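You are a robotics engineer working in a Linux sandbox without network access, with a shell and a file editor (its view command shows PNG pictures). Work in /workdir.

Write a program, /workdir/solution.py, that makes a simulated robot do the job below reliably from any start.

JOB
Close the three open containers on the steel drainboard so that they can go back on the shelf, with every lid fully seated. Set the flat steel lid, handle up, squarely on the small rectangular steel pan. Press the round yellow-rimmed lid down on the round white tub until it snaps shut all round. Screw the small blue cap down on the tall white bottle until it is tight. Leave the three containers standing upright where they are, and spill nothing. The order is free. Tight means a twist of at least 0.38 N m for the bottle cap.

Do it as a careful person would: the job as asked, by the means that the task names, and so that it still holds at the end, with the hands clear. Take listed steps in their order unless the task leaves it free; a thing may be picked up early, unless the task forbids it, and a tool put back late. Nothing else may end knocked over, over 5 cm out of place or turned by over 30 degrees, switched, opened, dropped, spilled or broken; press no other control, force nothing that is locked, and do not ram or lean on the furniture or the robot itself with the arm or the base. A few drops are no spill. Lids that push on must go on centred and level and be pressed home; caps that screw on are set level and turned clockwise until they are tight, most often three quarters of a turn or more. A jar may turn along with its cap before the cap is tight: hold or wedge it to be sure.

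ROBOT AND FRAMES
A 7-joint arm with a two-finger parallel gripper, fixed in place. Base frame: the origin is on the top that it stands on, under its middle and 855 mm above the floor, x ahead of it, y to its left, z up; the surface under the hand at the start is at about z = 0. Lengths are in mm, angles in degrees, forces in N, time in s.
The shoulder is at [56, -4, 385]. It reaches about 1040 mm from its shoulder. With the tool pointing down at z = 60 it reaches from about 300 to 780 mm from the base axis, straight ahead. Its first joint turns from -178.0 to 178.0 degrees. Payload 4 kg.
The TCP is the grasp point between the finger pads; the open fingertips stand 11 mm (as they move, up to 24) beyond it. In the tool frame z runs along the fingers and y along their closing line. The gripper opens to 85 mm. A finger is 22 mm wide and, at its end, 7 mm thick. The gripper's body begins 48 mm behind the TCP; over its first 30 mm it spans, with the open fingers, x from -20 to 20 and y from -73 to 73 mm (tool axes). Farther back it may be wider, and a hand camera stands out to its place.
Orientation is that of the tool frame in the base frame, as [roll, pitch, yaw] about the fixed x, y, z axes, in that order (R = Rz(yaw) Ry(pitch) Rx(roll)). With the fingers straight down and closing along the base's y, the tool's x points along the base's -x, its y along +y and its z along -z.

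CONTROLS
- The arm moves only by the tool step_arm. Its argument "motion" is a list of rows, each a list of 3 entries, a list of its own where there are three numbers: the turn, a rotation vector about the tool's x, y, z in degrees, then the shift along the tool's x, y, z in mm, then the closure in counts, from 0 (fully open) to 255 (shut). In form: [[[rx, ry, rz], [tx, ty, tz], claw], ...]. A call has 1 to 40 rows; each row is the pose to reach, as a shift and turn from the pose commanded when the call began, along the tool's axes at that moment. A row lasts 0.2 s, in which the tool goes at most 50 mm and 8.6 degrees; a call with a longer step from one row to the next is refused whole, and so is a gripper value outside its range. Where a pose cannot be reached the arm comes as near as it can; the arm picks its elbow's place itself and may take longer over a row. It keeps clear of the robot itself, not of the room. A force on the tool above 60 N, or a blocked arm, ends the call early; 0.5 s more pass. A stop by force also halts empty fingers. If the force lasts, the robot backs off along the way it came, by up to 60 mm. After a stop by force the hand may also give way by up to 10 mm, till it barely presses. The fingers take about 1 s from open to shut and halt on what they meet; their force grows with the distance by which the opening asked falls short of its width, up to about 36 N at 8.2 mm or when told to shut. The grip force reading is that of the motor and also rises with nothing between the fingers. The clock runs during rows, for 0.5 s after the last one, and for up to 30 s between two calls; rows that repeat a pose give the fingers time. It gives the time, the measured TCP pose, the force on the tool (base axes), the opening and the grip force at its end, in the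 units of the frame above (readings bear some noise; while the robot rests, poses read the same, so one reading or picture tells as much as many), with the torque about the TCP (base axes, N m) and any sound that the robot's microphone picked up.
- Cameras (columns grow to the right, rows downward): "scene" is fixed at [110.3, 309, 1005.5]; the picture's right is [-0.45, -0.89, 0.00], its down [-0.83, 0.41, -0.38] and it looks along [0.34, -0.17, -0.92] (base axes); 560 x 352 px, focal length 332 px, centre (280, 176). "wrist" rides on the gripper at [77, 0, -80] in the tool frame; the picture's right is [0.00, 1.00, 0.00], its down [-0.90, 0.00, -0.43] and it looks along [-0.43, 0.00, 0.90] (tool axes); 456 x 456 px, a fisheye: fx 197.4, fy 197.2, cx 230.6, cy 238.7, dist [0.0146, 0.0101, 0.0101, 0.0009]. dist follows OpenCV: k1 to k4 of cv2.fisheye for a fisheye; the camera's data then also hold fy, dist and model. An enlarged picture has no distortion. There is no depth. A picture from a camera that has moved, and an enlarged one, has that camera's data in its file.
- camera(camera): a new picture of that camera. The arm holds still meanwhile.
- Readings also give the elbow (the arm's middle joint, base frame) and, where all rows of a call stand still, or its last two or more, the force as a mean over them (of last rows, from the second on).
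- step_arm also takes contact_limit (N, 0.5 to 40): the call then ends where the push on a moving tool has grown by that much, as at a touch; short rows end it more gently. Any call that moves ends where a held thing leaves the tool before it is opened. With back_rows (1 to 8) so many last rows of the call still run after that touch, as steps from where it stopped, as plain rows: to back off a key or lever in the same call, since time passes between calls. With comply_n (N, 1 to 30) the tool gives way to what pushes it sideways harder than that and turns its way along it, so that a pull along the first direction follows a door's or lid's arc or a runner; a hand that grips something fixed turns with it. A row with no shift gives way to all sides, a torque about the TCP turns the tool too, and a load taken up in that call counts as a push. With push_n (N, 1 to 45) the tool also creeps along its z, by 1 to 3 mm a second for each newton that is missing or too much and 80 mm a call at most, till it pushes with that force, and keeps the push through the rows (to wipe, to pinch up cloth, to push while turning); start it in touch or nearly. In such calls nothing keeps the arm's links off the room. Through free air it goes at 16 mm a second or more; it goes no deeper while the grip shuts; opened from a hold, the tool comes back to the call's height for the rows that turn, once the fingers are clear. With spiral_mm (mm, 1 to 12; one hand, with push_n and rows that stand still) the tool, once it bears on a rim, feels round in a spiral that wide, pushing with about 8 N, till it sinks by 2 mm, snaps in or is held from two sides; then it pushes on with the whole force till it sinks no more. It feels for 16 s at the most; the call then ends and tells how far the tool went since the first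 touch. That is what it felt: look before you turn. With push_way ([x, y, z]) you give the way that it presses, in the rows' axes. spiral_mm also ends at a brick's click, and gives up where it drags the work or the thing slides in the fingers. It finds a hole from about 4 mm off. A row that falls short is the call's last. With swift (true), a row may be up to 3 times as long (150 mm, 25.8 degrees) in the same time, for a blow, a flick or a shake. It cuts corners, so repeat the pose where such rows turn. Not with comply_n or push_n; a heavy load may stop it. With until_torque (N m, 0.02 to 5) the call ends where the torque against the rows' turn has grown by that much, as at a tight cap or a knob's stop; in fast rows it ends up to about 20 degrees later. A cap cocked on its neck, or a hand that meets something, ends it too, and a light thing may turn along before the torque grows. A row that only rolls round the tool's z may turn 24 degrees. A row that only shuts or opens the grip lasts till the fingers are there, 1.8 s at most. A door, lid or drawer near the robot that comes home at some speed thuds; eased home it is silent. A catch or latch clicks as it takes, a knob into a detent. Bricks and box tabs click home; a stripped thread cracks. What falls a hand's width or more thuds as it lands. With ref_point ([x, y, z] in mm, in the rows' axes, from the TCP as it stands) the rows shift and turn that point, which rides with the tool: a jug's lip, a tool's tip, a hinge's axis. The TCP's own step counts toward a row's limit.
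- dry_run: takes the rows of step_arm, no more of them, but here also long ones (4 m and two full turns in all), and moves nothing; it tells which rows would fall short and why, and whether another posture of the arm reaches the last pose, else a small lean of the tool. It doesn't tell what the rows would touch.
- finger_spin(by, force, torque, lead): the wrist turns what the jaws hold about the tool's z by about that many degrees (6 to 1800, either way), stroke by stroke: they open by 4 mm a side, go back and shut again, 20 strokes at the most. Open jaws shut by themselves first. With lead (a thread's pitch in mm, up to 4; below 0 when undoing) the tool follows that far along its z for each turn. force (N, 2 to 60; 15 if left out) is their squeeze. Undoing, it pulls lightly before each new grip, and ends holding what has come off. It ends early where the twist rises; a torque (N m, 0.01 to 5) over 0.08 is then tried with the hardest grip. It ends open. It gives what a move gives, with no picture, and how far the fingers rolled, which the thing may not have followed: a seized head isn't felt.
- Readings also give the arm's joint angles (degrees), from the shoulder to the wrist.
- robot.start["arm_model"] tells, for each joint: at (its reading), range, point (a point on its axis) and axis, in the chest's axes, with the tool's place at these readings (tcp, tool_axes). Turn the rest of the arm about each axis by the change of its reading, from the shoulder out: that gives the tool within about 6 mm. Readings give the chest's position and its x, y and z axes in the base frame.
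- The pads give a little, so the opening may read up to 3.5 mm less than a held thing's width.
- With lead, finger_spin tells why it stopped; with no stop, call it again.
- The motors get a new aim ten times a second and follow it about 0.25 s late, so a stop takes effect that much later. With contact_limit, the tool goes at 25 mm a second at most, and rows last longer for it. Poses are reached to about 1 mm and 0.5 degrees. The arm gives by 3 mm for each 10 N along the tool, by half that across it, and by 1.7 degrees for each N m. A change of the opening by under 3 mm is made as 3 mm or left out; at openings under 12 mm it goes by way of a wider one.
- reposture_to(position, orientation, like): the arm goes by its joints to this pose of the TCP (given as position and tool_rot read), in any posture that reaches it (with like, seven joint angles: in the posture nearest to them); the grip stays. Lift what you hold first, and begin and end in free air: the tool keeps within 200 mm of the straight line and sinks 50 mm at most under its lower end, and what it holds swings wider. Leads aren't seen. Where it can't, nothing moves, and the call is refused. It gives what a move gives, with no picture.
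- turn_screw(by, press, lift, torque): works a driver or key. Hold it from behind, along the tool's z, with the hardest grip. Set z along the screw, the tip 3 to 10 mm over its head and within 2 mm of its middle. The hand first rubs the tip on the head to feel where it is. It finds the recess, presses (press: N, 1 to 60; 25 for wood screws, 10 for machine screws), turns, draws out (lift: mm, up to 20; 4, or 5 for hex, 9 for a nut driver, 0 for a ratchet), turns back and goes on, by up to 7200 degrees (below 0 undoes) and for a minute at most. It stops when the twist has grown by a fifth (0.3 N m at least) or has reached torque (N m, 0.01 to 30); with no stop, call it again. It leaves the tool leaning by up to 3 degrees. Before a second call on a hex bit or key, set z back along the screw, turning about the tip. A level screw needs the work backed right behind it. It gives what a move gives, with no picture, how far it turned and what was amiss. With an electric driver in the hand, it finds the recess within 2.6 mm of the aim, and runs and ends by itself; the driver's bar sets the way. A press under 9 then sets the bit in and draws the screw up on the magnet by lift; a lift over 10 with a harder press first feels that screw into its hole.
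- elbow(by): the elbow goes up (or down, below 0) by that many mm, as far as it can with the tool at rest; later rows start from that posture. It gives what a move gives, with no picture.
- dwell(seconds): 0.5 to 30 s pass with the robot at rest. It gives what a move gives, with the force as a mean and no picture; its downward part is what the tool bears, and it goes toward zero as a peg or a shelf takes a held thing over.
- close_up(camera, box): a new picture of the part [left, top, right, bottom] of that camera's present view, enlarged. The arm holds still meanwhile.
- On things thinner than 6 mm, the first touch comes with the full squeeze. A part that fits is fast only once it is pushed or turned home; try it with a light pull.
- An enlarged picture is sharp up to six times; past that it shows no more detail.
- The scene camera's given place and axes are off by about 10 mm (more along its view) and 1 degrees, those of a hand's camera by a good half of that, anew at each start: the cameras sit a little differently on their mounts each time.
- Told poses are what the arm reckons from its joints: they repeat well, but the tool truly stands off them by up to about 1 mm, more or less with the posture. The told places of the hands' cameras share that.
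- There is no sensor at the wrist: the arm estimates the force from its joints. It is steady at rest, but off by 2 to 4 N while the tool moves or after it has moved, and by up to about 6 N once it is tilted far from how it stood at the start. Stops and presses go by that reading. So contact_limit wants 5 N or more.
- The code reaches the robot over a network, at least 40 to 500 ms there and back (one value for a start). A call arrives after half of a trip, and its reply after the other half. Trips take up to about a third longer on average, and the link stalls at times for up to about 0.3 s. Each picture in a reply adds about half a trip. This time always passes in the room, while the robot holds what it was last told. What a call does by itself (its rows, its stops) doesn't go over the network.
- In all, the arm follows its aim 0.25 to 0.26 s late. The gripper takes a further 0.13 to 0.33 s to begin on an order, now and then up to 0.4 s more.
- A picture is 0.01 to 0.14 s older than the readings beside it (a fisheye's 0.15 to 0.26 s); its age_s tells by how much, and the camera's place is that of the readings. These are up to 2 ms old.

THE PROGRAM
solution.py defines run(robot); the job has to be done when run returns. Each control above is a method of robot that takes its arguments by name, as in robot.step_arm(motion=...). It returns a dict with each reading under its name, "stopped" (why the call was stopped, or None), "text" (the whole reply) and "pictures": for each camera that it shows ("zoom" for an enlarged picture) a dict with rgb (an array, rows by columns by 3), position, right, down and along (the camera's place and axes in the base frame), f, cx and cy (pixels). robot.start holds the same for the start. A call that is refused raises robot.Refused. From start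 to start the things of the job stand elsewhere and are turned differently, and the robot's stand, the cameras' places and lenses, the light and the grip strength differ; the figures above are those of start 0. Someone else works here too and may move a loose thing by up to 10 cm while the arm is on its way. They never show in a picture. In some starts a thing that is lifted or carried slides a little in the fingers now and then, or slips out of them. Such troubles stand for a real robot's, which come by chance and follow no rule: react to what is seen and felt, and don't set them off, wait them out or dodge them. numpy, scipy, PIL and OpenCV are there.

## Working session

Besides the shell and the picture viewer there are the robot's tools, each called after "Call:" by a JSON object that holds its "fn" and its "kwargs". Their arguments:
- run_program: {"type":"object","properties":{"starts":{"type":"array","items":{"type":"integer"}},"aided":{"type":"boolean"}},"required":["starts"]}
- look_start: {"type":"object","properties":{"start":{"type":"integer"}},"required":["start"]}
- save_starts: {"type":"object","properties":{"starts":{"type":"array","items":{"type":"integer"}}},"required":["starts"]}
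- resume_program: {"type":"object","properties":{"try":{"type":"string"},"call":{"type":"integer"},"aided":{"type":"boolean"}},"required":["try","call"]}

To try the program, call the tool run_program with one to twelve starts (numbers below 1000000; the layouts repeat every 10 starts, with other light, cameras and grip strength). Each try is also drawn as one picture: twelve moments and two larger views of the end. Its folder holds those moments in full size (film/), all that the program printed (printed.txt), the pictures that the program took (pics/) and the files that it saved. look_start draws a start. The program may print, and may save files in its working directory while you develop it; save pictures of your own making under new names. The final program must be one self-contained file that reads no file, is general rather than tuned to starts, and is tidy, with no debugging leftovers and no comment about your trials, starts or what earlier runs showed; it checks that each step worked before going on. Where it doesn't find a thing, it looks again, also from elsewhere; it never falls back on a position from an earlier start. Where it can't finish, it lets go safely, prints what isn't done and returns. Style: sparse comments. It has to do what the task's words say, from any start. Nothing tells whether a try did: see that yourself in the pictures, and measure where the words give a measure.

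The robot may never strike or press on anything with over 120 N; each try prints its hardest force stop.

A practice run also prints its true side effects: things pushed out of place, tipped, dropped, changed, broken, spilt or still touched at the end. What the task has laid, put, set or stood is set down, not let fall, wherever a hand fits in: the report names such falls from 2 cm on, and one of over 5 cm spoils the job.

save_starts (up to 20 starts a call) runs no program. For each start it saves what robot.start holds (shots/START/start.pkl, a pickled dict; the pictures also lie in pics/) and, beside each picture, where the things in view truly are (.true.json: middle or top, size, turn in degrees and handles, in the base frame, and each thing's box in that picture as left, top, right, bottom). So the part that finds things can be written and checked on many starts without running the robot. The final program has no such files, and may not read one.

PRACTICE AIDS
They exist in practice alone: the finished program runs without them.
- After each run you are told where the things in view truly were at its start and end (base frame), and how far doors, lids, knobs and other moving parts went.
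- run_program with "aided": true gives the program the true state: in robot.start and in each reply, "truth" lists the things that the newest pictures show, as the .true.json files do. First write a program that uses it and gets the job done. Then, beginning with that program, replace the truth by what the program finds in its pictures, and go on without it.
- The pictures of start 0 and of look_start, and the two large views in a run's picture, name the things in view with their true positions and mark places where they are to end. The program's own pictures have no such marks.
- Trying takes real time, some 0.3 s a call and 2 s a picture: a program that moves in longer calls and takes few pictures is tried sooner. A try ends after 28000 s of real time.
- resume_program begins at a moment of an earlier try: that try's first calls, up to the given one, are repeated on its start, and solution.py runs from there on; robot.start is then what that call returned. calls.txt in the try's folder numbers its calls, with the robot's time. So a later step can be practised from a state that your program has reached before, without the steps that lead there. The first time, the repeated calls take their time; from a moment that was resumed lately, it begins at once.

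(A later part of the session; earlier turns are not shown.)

```bash
cd /workdir; cat src/60_eyes.py src/70_scout.py
```

```text
ROOM_OUTLINES = [
    lines([(-SINK_LENGTH, 0)], 0, weight=2),
    lines([(0, -SINK_WIDTH * 1j), (-SINK_WIDTH * 1j, -SINK_LENGTH - SINK_WIDTH * 1j),
           (-SINK_LENGTH - SINK_WIDTH * 1j, -SINK_LENGTH),
           (-SINK_LENGTH - (SINK_WIDTH + SINK_DIVIDER) * 1j, -(SINK_WIDTH + SINK_DIVIDER) * 1j)], 0, weight=2),
    lines([(42 + 48j, 42 + 418j)], 125, tone=blueness),                                  # the poster
    lines([(32 + 48j, 52 + 48j), (52 + 418j, 32 + 418j)], 65, tone=blueness, weight=0.7),
    lines([(42 - 400j, 42 + 700j)], 145, signed=False),                                  # the upstands
    lines([(-SINK_LENGTH + 726j, 42 + 726j)], 210, signed=False),
]
STAND_BALLS = np.array([(x, y, 60, 85) for x in (-50, 60) for y in (-130, 0, 140)]
                       + [(60, 0, z, 60) for z in (150, 250, 330)]
                       + [(-55, 155, z, 40) for z in range(100, 900, 40)], float)
PADS = np.array([0.0, 0.0, 17.0])


class Eyes:
    """Takes pictures and finds things in them."""

    def __init__(self, robot, arm):
        self.robot, self.arm, self.space = robot, arm, arm.space
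        self.error = np.zeros(6)
        self.lens = robot.start["pictures"]["wrist"]
        self.offset = (self.lens["position"] - arm.position) @ arm.rotation
        self.axes = {key: self.lens[key] @ arm.rotation for key in ("right", "down", "along")}

    def on_hand(self, picture):
        """The picture as seen from where the hand is now."""
        pose = {key: self.arm.rotation @ axis for key, axis in self.axes.items()}
        pose["position"] = self.arm.position + self.arm.rotation @ self.offset
        return View({**picture, **pose}).mount(self.error)

    def view(self, picture, camera):
        """A wide picture with the robot masked out."""
        view = self.on_hand(picture) if camera == "wrist" else View(picture)
        hand = np.vstack([hand_balls(self.arm.width), self.arm.load])
        centres, radii, _ = self.arm.kinematics.balls(self.arm.joints[None], hand)
        return view.hide(centres[0], radii + 6).hide(STAND_BALLS[:, :3], STAND_BALLS[:, 3])

    def look(self):
        return self.view(self.robot.camera(camera="wrist")["pictures"]["wrist"], "wrist")

    def close_up(self, point, radius):
        """An enlarged picture of the ball around this point."""
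        wide = self.on_hand(self.lens)
        half = wide.focal[0] * np.arctan(radius / np.linalg.norm(point - wide.place))
        middle = np.clip(wide.project(point), half, len(wide.rgb) - half)
        reply = self.robot.close_up(camera="wrist", box=[int(v) for v in (*(middle - half), *(middle + half))])
        return self.on_hand(reply["pictures"]["zoom"])

    def in_hand(self, thing, base, axis, play):
        """The base and axis (tool frame) of a held round thing, which may have slid and tilted by its play."""
        arm, outline = self.arm, thing.fine[0]
        rims = [(point.real, point.imag, z) for point in outline.points[::2] for z in (0, outline.z)]
        rims = base - PADS + rims @ swing(UP, axis).T
        clarity = silhouette(self.close_up(arm.position + arm.rotation @ base, 1.6 * thing.radius), outline.tone)

        def moved(shares):
            return PADS + shares[:3] * play[:3], Rotation.from_rotvec(shares[3:] * play[3:], degrees=True).as_matrix()

        def cost(shares):
            pivot, tilt = moved(shares)
            return 0.02 * shares @ shares - clarity(arm.position + (pivot + rims @ tilt.T) @ arm.rotation.T)

        best = differential_evolution(cost, [(-1, 1)] * 6, popsize=8, tol=0.003, polish=False, seed=0, x0=np.zeros(6))
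        if best.fun > -0.15:
            raise Trouble(f"the {thing.name} is not to be seen between the fingers")
        pivot, tilt = moved(best.x)
        return pivot + tilt @ (base - PADS), tilt @ axis

    def find_room(self, views):
        """A first estimate; the robot stands on the front part of the drainboard."""
        found = [match(views, ROOM_OUTLINES, turn("z", angle) @ (550, -350, 0), 360, 16, [angle])
                 for angle in range(-90, 91, 3)]
        self.space.room = max(found, key=lambda result: result[1])[0]
        self.refine_room(views)

    def refine_room(self, views):
        room = self.space.room
        self.space.room = match(views, ROOM_OUTLINES, room, 60, 5, room[2] + np.arange(-4, 4.1, 0.5))[0]

    def refine_edge(self, view):
        """Shifts the room so that the basin's edge lies where this view shows it."""
        points = view.cast(trace(view, lines([(-420, -160)], 0), self.space.room, 20), 0)
        if len(points) < 25:
            raise Trouble("the basin's edge is not to be seen")
        self.space.room[:2] = self.space.to_base((0, np.median(self.space.to_room(points)[:, 1]), 0))[:2]


# Place of the hand (room frame), yaw and lean for each view of the board.
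SURVEY = [((-340, 520, 400), -20, 25), ((-340, 290, 400), 0, 25), ((-340, 60, 400), 20, 25),
          ((-260, 130, 330), 90, 0), ((-240, 370, 320), 90, 0), ((-260, 590, 320), 90, 0)]
CAMERA_OUT, CAMERA_BACK = 77.0, 80.0


def overlook(thing, yaw, distance, aside=0.0):
    """The pose that has the hand camera at that distance above the thing, or somewhat aside of it."""
    return thing.summit + (distance - CAMERA_BACK) * UP + (CAMERA_OUT + aside) * heading(yaw), downward(yaw)


def descents(thing, heights, yaws=ALL_ROUND):
    """Paths that begin with a view of the thing and come down on it through these heights."""
    views = [overlook(thing, yaw, distance) for distance in thing.ranges for yaw in yaws]
    return [[(place, tool)] + [(at(thing.pose, z), tool) for z in (place[2], *heights)] for place, tool in views]


class Scout:
    """Carries the hand camera about and keeps the poses of the things true."""

    def __init__(self, arm, eyes, bottle):
        self.arm, self.eyes, self.space, self.bottle = arm, eyes, arm.space, bottle
        self.views, self.misses, self.calibrated = [], [], False

    def survey(self):
        """Looks over the whole board and finds everything anew."""
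        space, yaws = self.space, np.arange(-45, 46, 15)
        self.arm.rise(330)
        self.views, space.surveyed = [], False
        for place, yaw, lean in SURVEY:
            tools = [downward(space.room[2] + yaw + more) @ turn("y", -lean) for more in yaws]
            with suppress(NoRoom):
                self.arm.travel([[(space.to_base(place), tool)] for tool in tools], bias=np.abs(yaws) / 4)
                self.views.append(self.eyes.look())
        if len(self.views) < 3:
            raise Trouble("too few views of the board")
        if not self.calibrated:
            self.eyes.refine_room(self.views)
        self.search()

    def search(self):
        covered = {thing.on: thing for thing in self.space.things if thing.on}
        former = {thing: thing.pose for thing in covered}
        for thing in self.space.things:
            thing.pose = None
        for thing in self.space.things:
            if thing not in covered:
                angles = np.arange(0, 180, 6) if thing.square else (0.0,)
                thing.pose = match(self.views, thing.raised(thing.rough), self.space.to_base(BOARD_MIDDLE),
                                   BOARD_REACH, 5, angles, self.likelihood(thing, self.views))[0]
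                if thing.on:
                    thing.on.pose = former[thing.on] if apart(former[thing.on], thing.pose) < 25 else thing.pose
        self.space.surveyed = True

    def likelihood(self, thing, views=()):
        def bonus(places):
            score = -2.0 * ~self.space.vacant(places, thing)
            if views:
                score -= sum(0.25 * (np.abs(places - complex(*pose[:2])) < 40) for who, pose in self.misses if who is thing)
            return score + (pale_body(views, thing.body, places) if views and thing.body else 0)
        return bonus

    def calibrate(self, lid):
        """Finds how the hand camera sits, from views all round the yellow lid."""
        yaw, views, edges = None, [], []
        for more, distances in ((0, (400,)), (0, lid.ranges), (120, lid.ranges), (240, lid.ranges), (200, (400,))):
            yaws = ALL_ROUND if yaw is None else yaw + more + np.arange(-30, 31, 15)
            with suppress(NoRoom):
                paths = [[overlook(lid, a, distance)] for distance in distances for a in yaws]
                index = self.arm.travel(paths, bias=np.repeat(distances, len(yaws)) / 15)
                yaw = yaws[index] if yaw is None else yaw
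                views.append(self.eyes.close_up(lid.summit, 90))
                pose, score = match(views[-1:], lid.fine, lid.pose, 40, 2)
                if score < lid.least_score:
                    self.misses.append((lid, lid.pose))
                    raise Trouble("the yellow lid is not where it was seen")
                lid.pose = pose
                edges += [(views[-1], outline, trace(views[-1], outline, pose, 5)) for outline in lid.fine]

        def misfit(guess):
            misses = [offsets_from(outline, (*guess[6:], 0), view.mount(guess[:6]).cast(pixels, outline.z))
                      for view, outline, pixels in edges]
            return np.r_[np.concatenate(misses), guess[:3] / 2, guess[3:6] * 5]

        result = least_squares(misfit, np.r_[np.zeros(6), lid.pose[:2]], loss="soft_l1")
        if len(views) < 4 or np.abs(result.fun[:-6]).mean() > 0.6:
            raise Trouble("the views of the yellow lid do not agree")
        self.eyes.error = result.x[:6]
        self.eyes.refine_room([view.mount(self.eyes.error) for view in self.views])
        self.eyes.refine_edge(min(self.views, key=lambda view: self.space.to_room(view.place)[1]))
        self.search()
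        self.calibrated = True

    def sight(self, thing, reach, strictness=1.0):
        """The thing's pose as seen from where the hand is, if it is within reach of the known one."""
        view = self.eyes.look() if reach > 40 else self.eyes.close_up(thing.summit, thing.span + 20)
        angles = (0.0,)
        if thing.square:
            near = np.arange(-9, 9.1, 1.5)
            angles = thing.pose[2] + (np.arange(-90, 90, 3) if reach > 40 else np.r_[near, near + 90])
        outlines = thing.raised(thing.fine)
        pose, score = match([view], outlines, thing.pose, reach, 1.5 + reach // 100, angles, self.likelihood(thing))
        pose, share = fit(view, outlines, pose)
        if score > strictness * thing.least_score and share > strictness * 0.65:
            return pose * (1, 1, thing.square)

    def approach(self, thing, make_paths, bias=0.0, strictness=1.0, **options):
        """Goes to the start of the best path, looks at the thing from there and gives the path for its true pose."""
        missed, wary = [], thing is not self.bottle and thing.on is not self.bottle
        for _ in range(6):
            paths = make_paths()
            starts = np.array([path[0][0] for path in paths])
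            shunned = sum(np.linalg.norm(starts - place, axis=1) < 90 for place in missed)
            index = self.arm.travel(paths, bias=bias + starts[:, 2] / 20 + 40 * shunned, **options)
            pose = self.sight(thing, 30, strictness)
            seen = pose is not None
            pose = pose if seen else self.sight(thing, 115, 0.7 * strictness)
            if pose is None:
                missed.append(starts[index])
                if len(missed) == 2:
                    break
                continue
            steady = seen and apart(pose, thing.pose) < 14 and abs(pose[2] - thing.pose[2]) < 12
            if thing.on and apart(pose, thing.pose) > 30:
                thing.on.pose = pose
            thing.pose = pose
            if steady and wary and self.bottle_strayed(paths[index]):
                wary = False
                self.find(self.bottle)
            elif steady:
                return make_paths()[index]
        self.misses.append((thing, thing.pose))
        raise Trouble(f"the {thing.name} is not where it was seen")

    def find(self, thing):
        self.approach(thing, lambda: [path[:1] for path in descents(thing, ())])

    def bottle_strayed(self, path):
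        """Whether the bottle, which tips at a touch, seems to have been moved close to this path."""
        bottle, hand = self.bottle, hand_balls(self.arm.opening)
        gaps = [post_gaps(place + hand[:, :3] @ tool.T, [(*bottle.pose[:2], bottle.radius + MAY_STRAY, bottle.top)])
                - hand[:, 3:] for place, tool in path]
        if len(path) == 1 or np.min(gaps) > 0:
            return False
        views = [self.eyes.look()]
        there, around = (match(views, bottle.rough, bottle.pose, reach, 4, bonus=self.likelihood(bottle, views))[1]
                         for reach in (16, 108))
        return around > there + 0.15

    def confirm(self, thing, within=6.0):
        """A last look from close by."""
        pose = self.sight(thing, 12, 0.4)
        if pose is None or apart(pose, thing.pose) > within:
            raise Moved(f"the {thing.name} is no longer in its place")
```

```bash
cd /workdir; cat src/80_jobs.py
```

```text
# Heights of the TCP (mm) and the width between the pads at each grip.
CAP_GRIP, CAP_WIDTH = 25.0, 44.5
HANDLE_GRIP, HANDLE_WIDTH = 37.0, 7.6
RIM_GRIP, RIM_WIDTH = 5.5, 9.2
FINGERTIP = 24.4
LID_AHEAD = 69.4          # from the TCP to the middle of the pinched lid
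LID_INSIDE = 22.0         # from the basin's edge to the middle of the lid, ready for the pinch
DRAG_SHARE = 0.68         # how far the lid follows the fingertips that drag it
LAY_TILT, LAY_HEIGHT = 11.0, 110.0
CAP_SET, CAP_DOWN = 226.0, 241.0      # the cap's underside when set on, and its top when screwed down
PRESS_FORCE, LEAST_PRESS = 53.0, 42.0     # each newton holds the bottle by about 0.01 N m
# How far a held thing may shift (mm) and tilt (degrees) along and about the tool's axes.
LID_PLAY, CAP_PLAY = np.array([12, 2, 10, 35, 0, 8]), np.array([10, 1, 8, 0, 20, 0])
PLATE_BALLS = np.array([(x, y, 33, 35) for x in (-58, 0, 58) for y in (-52, 0, 52)], float)


def cap_grip(place, foot, upright, lean, back=0.0):
    """The pose that holds the cap with its underside at that height, or lies so far back from it."""
    tool = upright @ turn("y", lean)
    return at(place, foot + 9 + abs(lean) / 10) - (CAP_GRIP - 9 + back) * tool[:, 2], tool


def cap_press(top, yaw, above):
    """The pose, with the hand nearly level, that lays both fingertips on the rim of the cap's top."""
    tool = downward(yaw) @ turn("y", 82)
    return top + above * UP - tool @ (-11, 0, 23), tool


class Worker:
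    """Does the three jobs. Each can be begun again wherever it broke off."""

    def __init__(self, robot):
        things = make_things()
        self.lid, self.cap, self.tub, self.pan, self.plate, self.bottle = things
        self.space = Space(things)
        self.arm = Arm(robot, self.space)
        self.eyes = eyes = Eyes(robot, self.arm)
        eyes.find_room([eyes.view(picture, camera) for camera, picture in robot.start["pictures"].items()])
        self.scout = Scout(self.arm, eyes, self.bottle)
        self.held, self.way_in, self.grasp, self.cap_down = None, None, None, False

    def attempt(self, job):
        for _ in range(6):
            try:
                self.clear_hand()
                if not self.space.surveyed:
                    self.scout.survey()
                if not self.scout.calibrated:
                    self.scout.calibrate(self.lid)
                job()
                return True
            except (Trouble, self.arm.robot.Refused) as trouble:
                print(f"Trouble: {trouble}")
                with suppress(Trouble, self.arm.robot.Refused):
                    self.clear_hand()
                self.space.surveyed &= isinstance(trouble, Moved)
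        return False

    def grip(self, thing, width, balls, way_in):
        arm = self.arm
        arm.move(opening=0, hold=2)
        if abs(arm.width - width) > 3:
            arm.move(opening=width + 20, hold=2)
            raise Trouble(f"the grip missed the {thing.name}")
        self.held, self.way_in = (thing, width), way_in
        self.grasp = (at(thing.pose, thing.foot) - arm.position) @ arm.rotation, arm.rotation[2]
        arm.load, arm.level_axis = np.array(balls, float), arm.rotation[2]
        self.space.things.remove(thing)

    def check_grip(self):
        thing, width = self.held
        if abs(self.arm.width - width) > 3:
            raise Trouble(f"the {thing.name} has slipped out")

    def aim(self, place, axis, play):
        """The pose that has the held thing's base and axis there, by how it now sits in the fingers."""
        self.check_grip()
        base, own = self.eyes.in_hand(self.held[0], *self.grasp, play)
        tool = swing(self.arm.rotation @ own, axis) @ self.arm.rotation
        return place - tool @ base, tool

    def hand_over(self, place=None):
        """The held thing is no longer carried."""
        thing, _ = self.held
        thing.on, self.held = place, None
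        thing.pose = place.pose if place else thing.pose
        self.arm.load, self.arm.level_axis = NO_LOAD, None
        self.space.things = [other for other in (self.lid, self.cap, self.tub, self.pan, self.plate, self.bottle)]

    def clear_hand(self):
        """Sets a held thing back where it was taken, and withdraws."""
        arm = self.arm
        if self.held and abs(arm.width - self.held[1]) < 3:
            arm.rise(arm.position[2] + 40)
            arm.travel([self.way_in])
            for place, tool in self.way_in[1:]:
                if arm.move(place, tool, contact_limit=8):
                    break
        if self.held:
            arm.move(opening=self.held[1] + 20, hold=2)
            self.hand_over()
        if arm.position[2] < 290:
            arm.move(arm.position - 45 * arm.rotation[:, 2], step=8)
            arm.rise(290)

    # The tub

    def close_tub(self):
        if not self.lid.on:
            self.scout.find(self.tub)
            self.slide_lid_over_edge()
            self.pinch_lid()
            self.lay_lid()
        self.press_lid()

    def pinch_paths(self, middle):
        paths = []
        for yaw in self.space.room[2] + np.arange(50, 131, 10):
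            for side in (1, -1):
                grip = at(middle, RIM_GRIP) - LID_AHEAD * heading(yaw)
                back = grip - 45 * heading(yaw)
                paths.append([(place, sideways(yaw, side)) for place in (at(back, 170), back, grip, at(grip, 170))])
        return paths

    def place_at_edge(self):
        """Where the lid should overhang the basin: near, with a free way there and room for the pinch."""
        lid, space = self.lid, self.space
        x = space.to_room(lid.summit)[0]
        places = [space.to_base((spot, LID_INSIDE, 0)) for spot in (x, *range(-440, -199, 40))]
        options = [(place, path) for place in places for path in self.pinch_paths(place)]
        bias = []
        for place, path in options:
            gaps = post_gaps(np.linspace(lid.summit, place, 12), space.posts([lid])).min(1) - lid.radius
            bias.append(apart(place, lid.pose) / 12 + 10 * max(0, min(gaps[0], 12) - gaps.min()))
        return options[self.arm.plan([path for _, path in options], np.array(bias), [lid], 40)[0]][0]

    def slide_lid_over_edge(self):
        """The lid is too wide for the jaws and too flat to get under, so it is slid till it overhangs."""
        arm, lid, level = self.arm, self.lid, self.lid.top + FINGERTIP
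        goal = self.place_at_edge()
        arm.move(opening=0)

        def paths():
            return [path + [(at(goal, z), path[0][1]) for z in (level, 60)] for path in descents(lid, (level,))]

        for _ in range(6):
            path = self.scout.approach(lid, paths, skip=[lid])
            along, inside, _ = self.space.to_room(at(lid.pose, 0)) - self.space.to_room(goal)
            if abs(inside) < 6 and abs(along) < 20:
                return
            way, left = heading(bearing(goal - lid.pose)), apart(goal, lid.pose)
            stroke = min(left / DRAG_SHARE + 2, left + LID_INSIDE - 5, 150)
            arm.go(*path[1])
            arm.feel_to(at(lid.pose - (8 + stroke / 10) * way, level + 12))
            self.scout.confirm(lid)
            if not arm.touch(level - 5):
                raise Moved("the fingers missed the yellow lid")
            arm.move(hold=3, push_n=18)
            arm.move(arm.position + stroke * way, step=12, push_n=18)
            arm.move(arm.position + 20 * UP, step=5)
            arm.rise(150)
            lid.pose = lid.pose + DRAG_SHARE * stroke * way
        raise Trouble("the yellow lid does not slide to the edge")

    def pinch_lid(self):
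        arm, lid = self.arm, self.lid
        arm.move(opening=40)
        paths = self.pinch_paths(lid.pose)
        path = paths[arm.travel(paths, skip=[lid])]
        self.scout.confirm(lid, 10)
        arm.feel_to(path[1][0])
        arm.feel_to(path[2][0], step=6)
        self.grip(lid, RIM_WIDTH, [(0, 0, LID_AHEAD, 60)], path[:1:-1])
        arm.feel_to(at(arm.position, 15))
        arm.feel_to(at(arm.position + 45 * heading(self.space.room[2] + 90), 55))
        arm.go(at(arm.position, 150), step=15)
        self.check_grip()

    def lay_lid(self):
        """The far side of the lid goes down on the rim; the near side follows as the fingers draw back."""
        arm, tub = self.arm, self.tub
        side = np.sign(arm.rotation[2, 1])
        for _ in range(3):
            paths = []
            for yaw in ALL_ROUND:
                tool, back = sideways(yaw, side, LAY_TILT - 3), -45 * heading(yaw)
                low = at(tub.pose, LAY_HEIGHT + 18) - LID_AHEAD * heading(yaw)
                paths.append([(place, tool) for place in (at(low, 230), low, low + back, at(low + back, 200))])
            yaw = ALL_ROUND[arm.travel(paths, skip=[tub], opening=16)]
            self.check_grip()
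            with suppress(Moved):
                self.scout.confirm(tub)
                break
            self.scout.find(tub)
        else:
            raise Trouble("the tub is not to be seen under the lid")
        axis = turn("z", yaw) @ turn("y", LAY_TILT) @ UP
        for above in (45, 17):
            place, tool = self.aim(at(tub.pose - 1.5 * heading(yaw), LAY_HEIGHT), axis, LID_PLAY)
            arm.feel_to(place + above * UP, rotation=tool)
        arm.move(place, step=2, contact_limit=6)
        self.check_grip()
        arm.move(opening=16, hold=3)
        self.hand_over(tub)
        arm.heard_snap = False
        arm.move(arm.position - 45 * heading(yaw), step=2)
        arm.rise(200)

    def press_lid(self):
        """Feels whether the lid lies level, rubs it towards its high side if not, and presses it all round."""
        arm, lid = self.arm, self.lid
        level = self.tub.top + 5 + FINGERTIP
        ring = 42 * np.array([heading(angle) for angle in range(0, 360, 60)])
        arm.move(opening=0)

        def paths():
            return [path + [(path[-1][0] + size * spot, path[-1][1]) for spot in ring]
                    for size in (1, 0.5) for path in descents(lid, (level,), ALL_ROUND[::2])]

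        def feel(spot, push=None):
            arm.feel_to(at(spot, level + 12))
            if not arm.touch(level - 10):
                raise Moved("the fingers missed the yellow lid")
            if push:
                arm.move(hold=7, push_n=push)
            height = arm.position[2]
            arm.move(at(spot, level + 14), step=5)
            return height

        for _ in range(6):
            try:
                path = self.scout.approach(lid, paths, np.repeat((0, 60), len(paths()) // 2), skip=[lid, self.tub])
            except Trouble:
                lid.on = None
                raise
            arm.go(*path[1])
            arm.go(path[2][0] + 30 * UP)
            slope = np.array([feel(spot) for spot, _ in path[3::2]]) @ ring[::2] / 63
            print("slope", slope)
            if np.linalg.norm(slope) < 1:
                heights = [feel(spot, 35) for spot, _ in path[2:]]
                print("tub", arm.heard_snap, np.round(heights, 1) - FINGERTIP)
                if arm.heard_snap and np.ptp(heights) < 1.5:
                    return
            else:
                way = heading(bearing(slope))
                arm.feel_to(at(lid.pose - 20 * way, level + 12))
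                arm.touch(level - 10)
                arm.move(arm.position + 14 * way, step=2, push_n=6)
            arm.move(arm.position + 40 * UP, step=10)
        raise Trouble("the yellow lid does not snap shut")

    # The pan

    def close_pan(self):
        arm, plate, pan = self.arm, self.plate, self.pan
        if not plate.on:
            self.scout.find(pan)
            self.take_plate()
            arm.feel_to(at(arm.position, 60))
            arm.go(at(arm.position, 140), step=15)
            self.check_grip()
            path = self.scout.approach(pan, self.ways_to_pan, strictness=0.5, skip=[pan], opening=30)
            arm.go(*path[1], step=20)
            self.set_plate(*path[2])
        for _ in range(4):
            self.scout.find(plate)
            print("plate", plate.pose - pan.pose)
            if apart(plate.pose, pan.pose) < 2.5 and abs(wrap(plate.pose[2] - pan.pose[2], 180)) < 1.5:
                return
            self.take_plate()
            arm.go(arm.position + 10 * UP, step=5)
            self.set_plate(at(pan.pose, arm.position[2]), turn("z", wrap(pan.pose[2] - plate.pose[2], 180)) @ arm.rotation)
        raise Trouble("the steel lid does not sit squarely")

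    def ways_to_pan(self):
        """The held lid hides what is under it, so these paths begin beside the pan."""
        pan, paths = self.pan, []
        for distance in (160, 200, 300):
            for yaw in pan.pose[2] + ALL_ROUND:
                place, tool = overlook(pan, yaw, distance, 0.4 * distance - 20)
                square = downward(yaw - wrap(yaw - pan.pose[2], 180))
                paths.append([(place, tool)] + [(at(pan.pose, z), square) for z in (place[2], pan.seat + HANDLE_GRIP + 12)])
        return paths

    def take_plate(self):
        arm, plate = self.arm, self.plate
        height = plate.foot + HANDLE_GRIP
        arm.move(opening=40)
        path = self.scout.approach(plate, lambda: descents(plate, (height + 30, height), plate.pose[2] + np.array([0, 180])), skip=[plate, plate.on])
        arm.go(*path[1])
        arm.feel_to(path[2][0])
        self.scout.confirm(plate)
        arm.feel_to(path[3][0])
        self.grip(plate, HANDLE_WIDTH, PLATE_BALLS, path[1:])

    def set_plate(self, place, tool):
        arm = self.arm
        arm.feel_to(place, rotation=tool)
        if not arm.touch(self.pan.seat + HANDLE_GRIP - 10):
            raise Trouble("the steel lid does not meet the pan")
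        self.check_grip()
        arm.move(opening=40, hold=2)
        self.hand_over(self.pan)
        arm.rise(180)

    # The bottle

    def close_bottle(self):
        if not self.cap.on:
            self.scout.find(self.bottle)
            self.set_cap(self.take_cap())
        if not self.cap_down:
            self.run_cap_down()
        self.tighten_cap()

    def take_cap(self):
        """Grips the cap, leaning away from a close neighbour if need be; gives the lean."""
        arm, cap, leans = self.arm, self.cap, (0, 25, -25)

        def paths():
            return [[(place, tool)] + [cap_grip(cap.pose, 0, tool, lean, back) for back in (place[2] - 25, 30, 0)]
                    for lean in leans for (place, tool), _ in descents(cap, ())]

        arm.move(opening=65)
        path = self.scout.approach(cap, paths, np.repeat(np.abs(leans), len(paths()) // 3), skip=[cap])
        arm.go(*path[1])
        arm.feel_to(path[2][0])
        self.scout.confirm(cap)
        arm.feel_to(path[3][0])
        self.grip(cap, CAP_WIDTH, [(0, 0, 16, 24)], path[1:])
        arm.feel_to(path[2][0])
        arm.go(*path[1], step=15)
        self.check_grip()
        return round(np.degrees(np.arcsin(path[3][1][2, 0])))

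    def set_cap(self, lean):
        """Lets go only once the cap has sunk over the neck."""
        arm, bottle = self.arm, self.bottle

        def paths():
            views = [path[0] for path in descents(bottle, ())]
            return [[view] + [cap_grip(bottle.pose, z, view[1], lean) for z in (bottle.top + 20, CAP_SET)] for view in views]

        for aside in (0, 0, 3, -3):
            path = self.scout.approach(bottle, paths, skip=[bottle], opening=60)
            arm.go(*path[1], step=20)
            place, tool = self.aim(at(bottle.pose + aside * path[0][1][:, 0], CAP_SET), UP, CAP_PLAY)
            arm.go(place + 20 * UP, tool, step=15)
            met = arm.touch(place[2] - 6)
            self.check_grip()
            print("set", met, arm.position - place)
            if met and arm.position[2] < place[2] + 4:
                arm.move(opening=60, hold=2)
                self.hand_over(bottle)
                arm.move(arm.position + 35 * UP, step=8)
                return
            arm.go(place + 45 * UP, step=8)
        raise Trouble("the blue cap does not go onto the neck")

    def run_cap_down(self):
        """Turns the cap by its wall till it is on its seat."""
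        arm, cap, stroke = self.arm, self.cap, 128
        height = cap.foot + CAP_GRIP - 2
        arm.move(opening=60)

        def paths():
            return [path + [(path[-1][0], path[-1][1] @ turn("z", stroke * share)) for share in (0.5, 1)]
                    for path in descents(cap, (height + 30, height))]

        path = self.scout.approach(cap, paths, skip=[cap, self.bottle])
        arm.go(*path[1])
        arm.go(*path[2], step=15)
        self.scout.confirm(cap)
        place, tool = path[3]
        arm.feel_to(place)
        for _ in range(2):
            arm.move(rotation=tool, twist=20)
            arm.move(opening=0, hold=2)
            if abs(arm.width - CAP_WIDTH) > 2:
                arm.move(opening=60, hold=2)
                raise Trouble("the blue cap is not level on the neck")
            arm.move(hold=4, push_n=12)
            arm.move(rotation=arm.rotation @ turn("z", stroke), push_n=12, twist=20)
            print("stroke", arm.position - place, arm.torque, arm.width)
            arm.move(hold=4, push_n=1)
            arm.move(opening=60)
        arm.move(arm.position + 35 * UP, step=8)
        cap.pose, self.cap_down = at(arm.position, 0), True

    def tighten_cap(self):
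        """The bottle is held by pressing it down on the board, through the fingertips that turn the cap."""
        arm, cap, sweep = self.arm, self.cap, 36
        arm.move(opening=36)
        self.scout.find(cap)
        top = at(cap.pose, CAP_DOWN)
        paths = [[cap_press(top, yaw - sweep * share, above) for share, above in ((0, 60), (0, 12), (0, 0), (0.5, 0), (1, 0), (1, 60))]
                 for yaw in ALL_ROUND]
        path = paths[arm.travel(paths, skip=[cap, self.bottle])]
        self.scout.confirm(cap)
        arm.feel_to(path[1][0])
        free = arm.force
        met = arm.touch(path[2][0][2] - 6)
        print("flat touch", met, arm.position - path[2][0], free)
        self.cap_down = met and arm.position[2] < path[2][0][2] + 2.2
        push = 0
        if self.cap_down:
            for _ in range(8):
                missing = PRESS_FORCE - arm.force[2]
                if abs(missing) < 2:
                    break
                arm.move(arm.position + at((arm.force - free) / 2.5, -np.clip(missing / 2.3, -3, 10)), step=3)
                print("  push", arm.force)
            pivot = (top - arm.position) @ arm.rotation
            if not arm.move(rotation=turn("z", -sweep) @ arm.rotation, hold=0, ref_point=pivot.tolist()):
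                push = arm.force[2] - free[2]
            print("swung", arm.force, arm.width, arm.stopped)
        arm.move(arm.position + 70 * UP, step=8)
        if push < LEAST_PRESS:
            raise Trouble("the blue cap is not tight")


def run(robot):
    worker = Worker(robot)
    jobs = {"the tub": worker.close_tub, "the pan": worker.close_pan, "the bottle": worker.close_bottle}
    undone = [name for name, job in jobs.items() if not worker.attempt(job)]
    with suppress(Trouble):
        worker.clear_hand()
    print(f"Not closed: {', '.join(undone)}." if undone else "All three containers are closed.")
```

```bash
cd /workdir; cat dev/wrap.py dev/quick.py dev/x6.py dev/l2.py dev/lib.py; ls runs | tail -30; ls runs/031* | head -40
```

```text
# ---- dev wrapper (aided): logs estimates against the truth
import pickle, traceback, time
NAMES = {'blue cap': 'bottle cap', 'yellow lid': 'lid', 'bottle': 'pot detergent bottle', 'tub': 'soda crystals tub', 'pan': 'sixth size steel pan', 'steel lid': 'steel pan lid'}
np.set_printoptions(precision=1, suppress=True, linewidth=200)
_S = dict(truth={}, log=[], calls=0, time=0, last=[0, 0])
class _Proxy:
    def __init__(s, robot): s.robot = robot; s.start = robot.start; s.Refused = robot.Refused; s.note(robot.start)
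    def note(s, r):
        _S['time'] = r.get('time', _S['time'])
        for t in r.get('truth', []) if r.get('pictures') else []:
            old = _S['truth'].get(t['name'])
            if old and t['name'] in (NAMES['bottle'], NAMES['tub'], NAMES['pan']) and apart(old['centre'], t['centre']) > 4: print('  !! moved', t['name'], old['centre'], t['centre'])
            _S['truth'][t['name']] = t
    def __getattr__(s, name):
        def call(**k):
            r = getattr(s.robot, name)(**k); _S['calls'] += 1; s.note(r)
            heard = [l for l in r['text'].split('\n') if l.startswith('heard')]
            if heard or (r.get('stopped') and k.get('contact_limit', 9) > 6): print(f"  [{_S['calls']}] {name}", heard, str(r.get('stopped'))[:110], r.get('position'), r.get('width'))
            return r
        return call
_match, _fit, _sight, _cu = match, fit, Scout.sight, Eyes.close_up
def match(*a, **k):
    r = _match(*a, **k); _S['last'][0] = r[1]; return r
def fit(*a, **k):
    r = _fit(*a, **k); _S['last'][1] = r[1]; _S['pose'] = r[0]; return r
def _close_up(self, point, radius):
    v = _cu(self, point, radius); _S['view'] = v; return v
Eyes.close_up = _close_up
_look = Eyes.look
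def _look2(self):
    v = _look(self); _S['view'] = v; return v
Eyes.look = _look2
def _sight2(self, thing, reach, *a, **k):
    guess = thing.pose
    p = _sight(self, thing, reach, *a, **k); t = _S['truth'].get(NAMES[thing.name]); e = None
    if t:
        e = _S['pose'] - [*t['centre'][:2], t['yaw']]; e[2] = wrap(e[2], 180) * thing.square
    print(f"  [{_S['calls']}] t{_S['time']:.0f} sight {thing.name} r{reach} {'ok' if p is not None else 'FAIL'} sc {_S['last'][0]:.2f} sh {_S['last'][1]:.2f} err {e} z {t and t['centre'][2]} tilt {t and t.get('tilt')} cam {self.arm.position[2]:.0f}")
    v = _S['view']; _S['log'].append(dict(name=thing.name, reach=reach, foot=thing.foot, guess=guess, pic=v.picture, error=self.eyes.error, truth=dict(_S['truth']), position=self.arm.position, rotation=self.arm.rotation, call=_S['calls']))
    return p
Scout.sight = _sight2
def _announce(cls, name):
    f = getattr(cls, name)
    def g(self, *a, **k):
        print(f"[{_S['calls']}] t{_S['time']:.0f} {name}"); return f(self, *a, **k)
    setattr(cls, name, g)
for _n in ('slide_lid_over_edge', 'pinch_lid', 'lay_lid', 'press_lid', 'take_plate', 'set_plate', 'take_cap', 'set_cap', 'run_cap_down', 'tighten_cap'): _announce(Worker, _n)
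for _n in ('survey', 'calibrate'): _announce(Scout, _n)
_ih = Eyes.in_hand
def _ih2(self, thing, base, axis, play):
    arm = self.arm; b = a = None
    try:
        b, a = _ih(self, thing, base, axis, play); return b, a
    finally:
        t = _S['truth'].get(NAMES[thing.name]); v = _S['view']
        _S['log'].append(dict(name=thing.name, reach='hand', base=base, axis=axis, pic=v.picture, place=v.place, axes=v.axes, error=self.error, truth=dict(_S['truth']), position=arm.position, rotation=arm.rotation, call=_S['calls'], width=arm.width))
        if b is not None:
            c = arm.position + arm.rotation @ (b + a * thing.top / 2)
            print(f"  [{_S['calls']}] in hand {thing.name}: shift {b - base} tilt {np.degrees(np.arccos((arm.rotation @ a)[2])):.0f} true {t['tilt']} err {(c - t['centre']) @ arm.rotation} w {arm.width}")
Eyes.in_hand = _ih2
def _after(name):
    f = getattr(Worker, name)
    def g(self, *a, **k):
        r = f(self, *a, **k); self.eyes.look(); c, b = (_S['truth'][NAMES[n]] for n in ('blue cap', 'bottle'))
        _S.setdefault('r0', c['yaw'] - b['yaw'])
        print(f"  == {name}: turned {(_S['r0'] - c['yaw'] + b['yaw']) % 360:.0f} cap {c['centre']} tilt {c['tilt']} bottle {b['centre'][:2]} yaw {b['yaw']}"); return r
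    setattr(Worker, name, g)
for _n in ('set_cap', 'run_cap_down', 'tighten_cap'): _after(_n)
_bs = Scout.bottle_strayed
def _bs2(self, path):
    r = _bs(self, path)
    if r: print('  bottle strayed?')
    return r
Scout.bottle_strayed = _bs2
_run = run
def run(robot):
    t = time.process_time()
    try: _run(_Proxy(robot))
    except Exception: traceback.print_exc(file=__import__('sys').stdout)
    print('calls', _S['calls'], 'time', _S['time'], 'cpu', round(time.process_time() - t))
    pickle.dump(_S['log'], open('log.pkl', 'wb'))


# ---- dev (aided): truth instead of sight; runs experiment(w, robot)
import pickle, traceback, time
NAMES = {'blue cap': 'bottle cap', 'yellow lid': 'lid', 'bottle': 'pot detergent bottle', 'tub': 'soda crystals tub', 'pan': 'sixth size steel pan', 'steel lid': 'steel pan lid'}
np.set_printoptions(precision=1, suppress=True, linewidth=200)
_S = dict(truth={}, calls=0, time=0, last=None)
class _Proxy:
    def __init__(s, robot): s.robot = robot; s.start = robot.start; s.Refused = robot.Refused; s.note(robot.start)
    def note(s, r):
        _S['time'] = r.get('time', _S['time'])
        for t in r.get('truth', []) if r.get('pictures') else []: _S['truth'][t['name']] = t
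    def __getattr__(s, name):
        def call(**k):
            r = getattr(s.robot, name)(**k); _S['calls'] += 1; s.note(r); _S['last'] = r
            heard = [l for l in r['text'].split('\n') if l.startswith('heard')]
            if heard or (r.get('stopped') and k.get('contact_limit', 9) > 6 and 'until_torque' not in k): print(f"  [{_S['calls']}] {name}", heard, str(r.get('stopped'))[:110], r.get('position'), r.get('width'))
            return r
        return call
def TR(thing, cam='wrist'):
    if cam: _S['robot'].camera(camera=cam)
    return _S['truth'].get(NAMES[thing.name])
def _pose(thing):
    t = _S['truth'].get(NAMES[thing.name]); return None if t is None else np.array([*t['centre'][:2], t['yaw'] * thing.square], float)
def _survey(self):
    space = self.space
    rooms = [np.r_[(turn('z', a) @ [-x, -y, 0])[:2], a] for x, y, a in ((-648, 146, 0), (-648, 196, 0), (-598, 146, 0), (-598, 146, -45), (-598, 196, -45))]
    space.room = min(rooms, key=lambda r: np.linalg.norm((r - space.room) * (1, 1, 5))); space.surveyed = False
    self.arm.rise(330)
    for place, yaw, lean in [(None, 0, 0)] + SURVEY:
        with suppress(NoRoom):
          if place: self.arm.travel([[(space.to_base(place), downward(space.room[2] + yaw + more) @ turn("y", -lean))] for more in (-30, 0, 30)])
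        _S['robot'].camera(camera='scene'); _S['robot'].camera(camera='wrist')
        if all(_pose(t) is not None for t in space.things): break
    for t in space.things: t.pose = _pose(t)
    space.surveyed = True; self.calibrated = True
Scout.survey = _survey
Scout.real_sight = Scout.sight
def _sight(self, thing, *a, **k):
    _S['robot'].camera(camera='wrist'); return _pose(thing)
Scout.sight = _sight
Scout.bottle_strayed = lambda *a: False
def run(robot):
    try:
        _S['robot'] = robot = _Proxy(robot); w = Worker(robot); w.scout.survey(); experiment(w, robot)
    except Exception: traceback.print_exc(file=__import__('sys').stdout)
    print('calls', _S['calls'], 'time', _S['time'])
def experiment(w, robot):
    import json
    L = round(w.space.room[2]), 
    (cap_exp if MODE(w) else lid_exp)(w, robot)
def MODE(w): return TR(w.bottle, None)['centre'][0] > 570 or w.space.room[2] < -10
def cap_exp(w, robot):
    arm, cap, bottle = w.arm, w.cap, w.bottle
    lean = w.take_cap()
    def paths():
        views = [path[0] for path in descents(bottle, ())]
        return [[view] + [cap_grip(bottle.pose, bottle.top + above, view[1], lean) for above in (25, 10, -12)] for view in views]
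    path = w.scout.approach(bottle, paths, skip=[bottle], opening=60)
    arm.go(*path[1], step=20); print('lean', lean)
    x = heading(bearing(path[0][1][:, 0]))
    for off in (0, 1.5, -1.5, 2.5, -2.5, 3.5, -3.5, 4.5):
        b = TR(bottle)['centre']; place = at(b, path[3][0][2]) + at(path[3][0] - bottle.pose, 0) + off * x
        arm.go(place + 20 * UP, step=15); c0 = TR(cap)['centre']
        hit = arm.touch(place[2] - 6); c, b1 = TR(cap), TR(bottle, None)
        print('off', off, 'true off', ((np.array(c0) - b) @ x).round(1), 'touch', hit, (arm.position[2] - place[2]).round(1), arm.force, 'cap', c['centre'], c['tilt'], 'bottle', np.array(b1['centre']) - b, b1['tilt'])
        if off != 4.5: arm.go(arm.position + 25 * UP, step=5)
    arm.move(opening=60, hold=2); c, b1 = TR(cap), TR(bottle, None); print('released', c['centre'], c['tilt'], b1['centre'])
    arm.move(arm.position + 35 * UP, step=8)
def lid_exp(w, robot):
    arm, lid, tub = w.arm, w.lid, w.tub
    w.slide_lid_over_edge(); w.pinch_lid()
    true = tub.pose.copy(); s = Scout.sight
    Scout.confirm = lambda *a: None
    tub.pose = tub.pose + ERR[int(abs(tub.pose[0])) % len(ERR)]; print('err', tub.pose - true)
    w.lay_lid()
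    level = tub.top + 5 + FINGERTIP; arm.move(opening=0)
    def rel():
        l, t = TR(lid), TR(tub, None); return f"lid {np.array(l['centre']) - at(t['centre'], 0)} tilt {l['tilt']} tub {t['centre'][:2]}"
    for k in range(3):
        path = w.scout.approach(lid, lambda: descents(lid, (level,), ALL_ROUND[::2]), skip=[lid, tub]); print(rel())
        arm.go(*path[1]); h = []
        for a in (0, 90, 180, 270):
            arm.go(at(lid.pose + 42 * heading(a), level + 12)); arm.touch(level - 8); h.append(arm.position[2] - FINGERTIP); arm.move(arm.position + 12 * UP, step=10)
        slope = np.array([h[0] - h[2], h[1] - h[3], 0]); print('heights', np.array(h), 'slope', slope, rel())
        if np.linalg.norm(slope) < 1.5: break
        way = slope / np.linalg.norm(slope)
        arm.go(at(lid.pose - 15 * way, level + 14)); arm.touch(level - 8); arm.move(hold=2, push_n=8)
        for _ in range(4):
            arm.move(arm.position + 4 * way, step=2, push_n=8); print('  drag', arm.position, arm.force, rel())
        arm.move(arm.position + 30 * UP, step=10)
ERR = np.array([(6, 0, 0), (0, 6, 0), (-6, 0, 0), (0, -6, 0), (5, 5, 0), (-7, 7, 0)])
exec(open('/workdir/dev/lib.py').read())
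for f in sorted(glob.glob(f'runs/{sys.argv[1]}_*/log.pkl'),key=lambda f:int(f.split('start')[1].split('/')[0])):
    log=pickle.load(open(f,'rb'))
    for k,e in enumerate(log[:-1]):
        n=log[k+1]
        if e['reach']=='hand' and e['name']=='yellow lid' and n['reach']!='hand':
            F=turn('z',bearing(e['rotation'][:,2])); side=np.sign(e['rotation'][2,1])
            tub=np.array(e['truth']['soda crystals tub']['centre']); g=[x for x in log[:k] if x['name']=='tub'][-1]['guess']
            t2=np.array(n['truth']['soda crystals tub']['centre']); l2=n['truth']['lid']
            print(f.split('/')[1],'side',side,'tub est err',((at(g,54)-tub)@F)[:2],'held lid-tub',((e['truth']['lid']['centre']-tub)@F),'after',(l2['centre']-t2)@F,l2['tilt'],'tub moved',(t2-tub)@F)
import glob, pickle, json, time, sys
from PIL import Image
for _f in sorted(glob.glob('/workdir/src/*.py')):
    exec(compile(open(_f).read(), _f, 'exec'))
def loadpic(f):
    p = json.load(open(f.replace('.png', '.json')))
    for k in ('position','right','down','along','dist'):
        if k in p: p[k] = np.array(p[k], float)
    p['rgb'] = np.array(Image.open(f).convert('RGB')); return p
def shot(s): return pickle.load(open(f'/workdir/shots/{s}/start.pkl', 'rb'))
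def shot_truth(s):
    T = {}
    for c in ('wrist', 'scene'):
        for t in json.load(open(f'/workdir/shots/{s}/pics/000_{c}.true.json'))['things']: T[t['name']] = t
    return T
FR = {l: (-648, 146, 0) for l in range(7)}; FR[1] = (-648, 196, 0); FR[7] = (-598, 146, 0); FR[8] = (-598, 146, -45); FR[9] = (-598, 196, -45)
def true_room(s):
    x, y, a = FR[s % 10]; o = turn('z', a) @ [-x, -y, 0]; return np.array([o[0], o[1], a])
np.set_printoptions(precision=2, suppress=True, linewidth=170)
DATA = sorted([f for f in glob.glob('/workdir/runs/019_*/log.pkl') + glob.glob('/workdir/runs/020_*/log.pkl') if '019_start6/' not in f], key=lambda f: int(f.split('start')[1].split('/')[0]))
def load(f):
    d = pickle.load(open(f, 'rb')); s = int(f.split('start')[1].split('/')[0])
    class R: start = dict(d['start'], pictures=dict(wrist=d['log'][0]['pic']))
    arm = Arm(R, Space([])); eyes = Eyes(R, arm)
    try: eyes.error = pickle.load(open('/workdir/dev/cal.pkl', 'rb'))[s]
    except Exception: pass
    L = {e['tag']: e for e in d['log']}
    def view(tag, masked=True):
        e = L[tag]; arm.joints, arm.width, arm.position, arm.rotation = e['joints'], e['width'], e['position'], e['rotation']
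        return eyes.view(e['pic'], 'scene' if tag.endswith('scene') else 'wrist') if masked else eyes.on_hand(e['pic'])
    return s, L, view, eyes
027_start4
027_start5
027_start9
028_start12
028_start2
028_start4
028_start9
029_start12
029_start2
029_start4
029_start9
030_start2
030_start3
030_start4
030_start5
030_start6
030_start7
030_start8
031_start0
031_start1
031_start11
031_start18
031_start2
031_start3
031_start4
031_start5
031_start6
031_start7
031_start8
031_start9
runs/031_start0:
calls.txt
film
film.png
log.pkl
pics
printed.txt
solution.py

runs/031_start1:
calls.txt
film
film.png
log.pkl
pics
printed.txt
solution.py

runs/031_start11:
calls.txt
film
film.png
log.pkl
pics
printed.txt
solution.py

runs/031_start18:
calls.txt
film
film.png
log.pkl
pics
printed.txt
solution.py

runs/031_start2:
calls.txt
film
film.png
```

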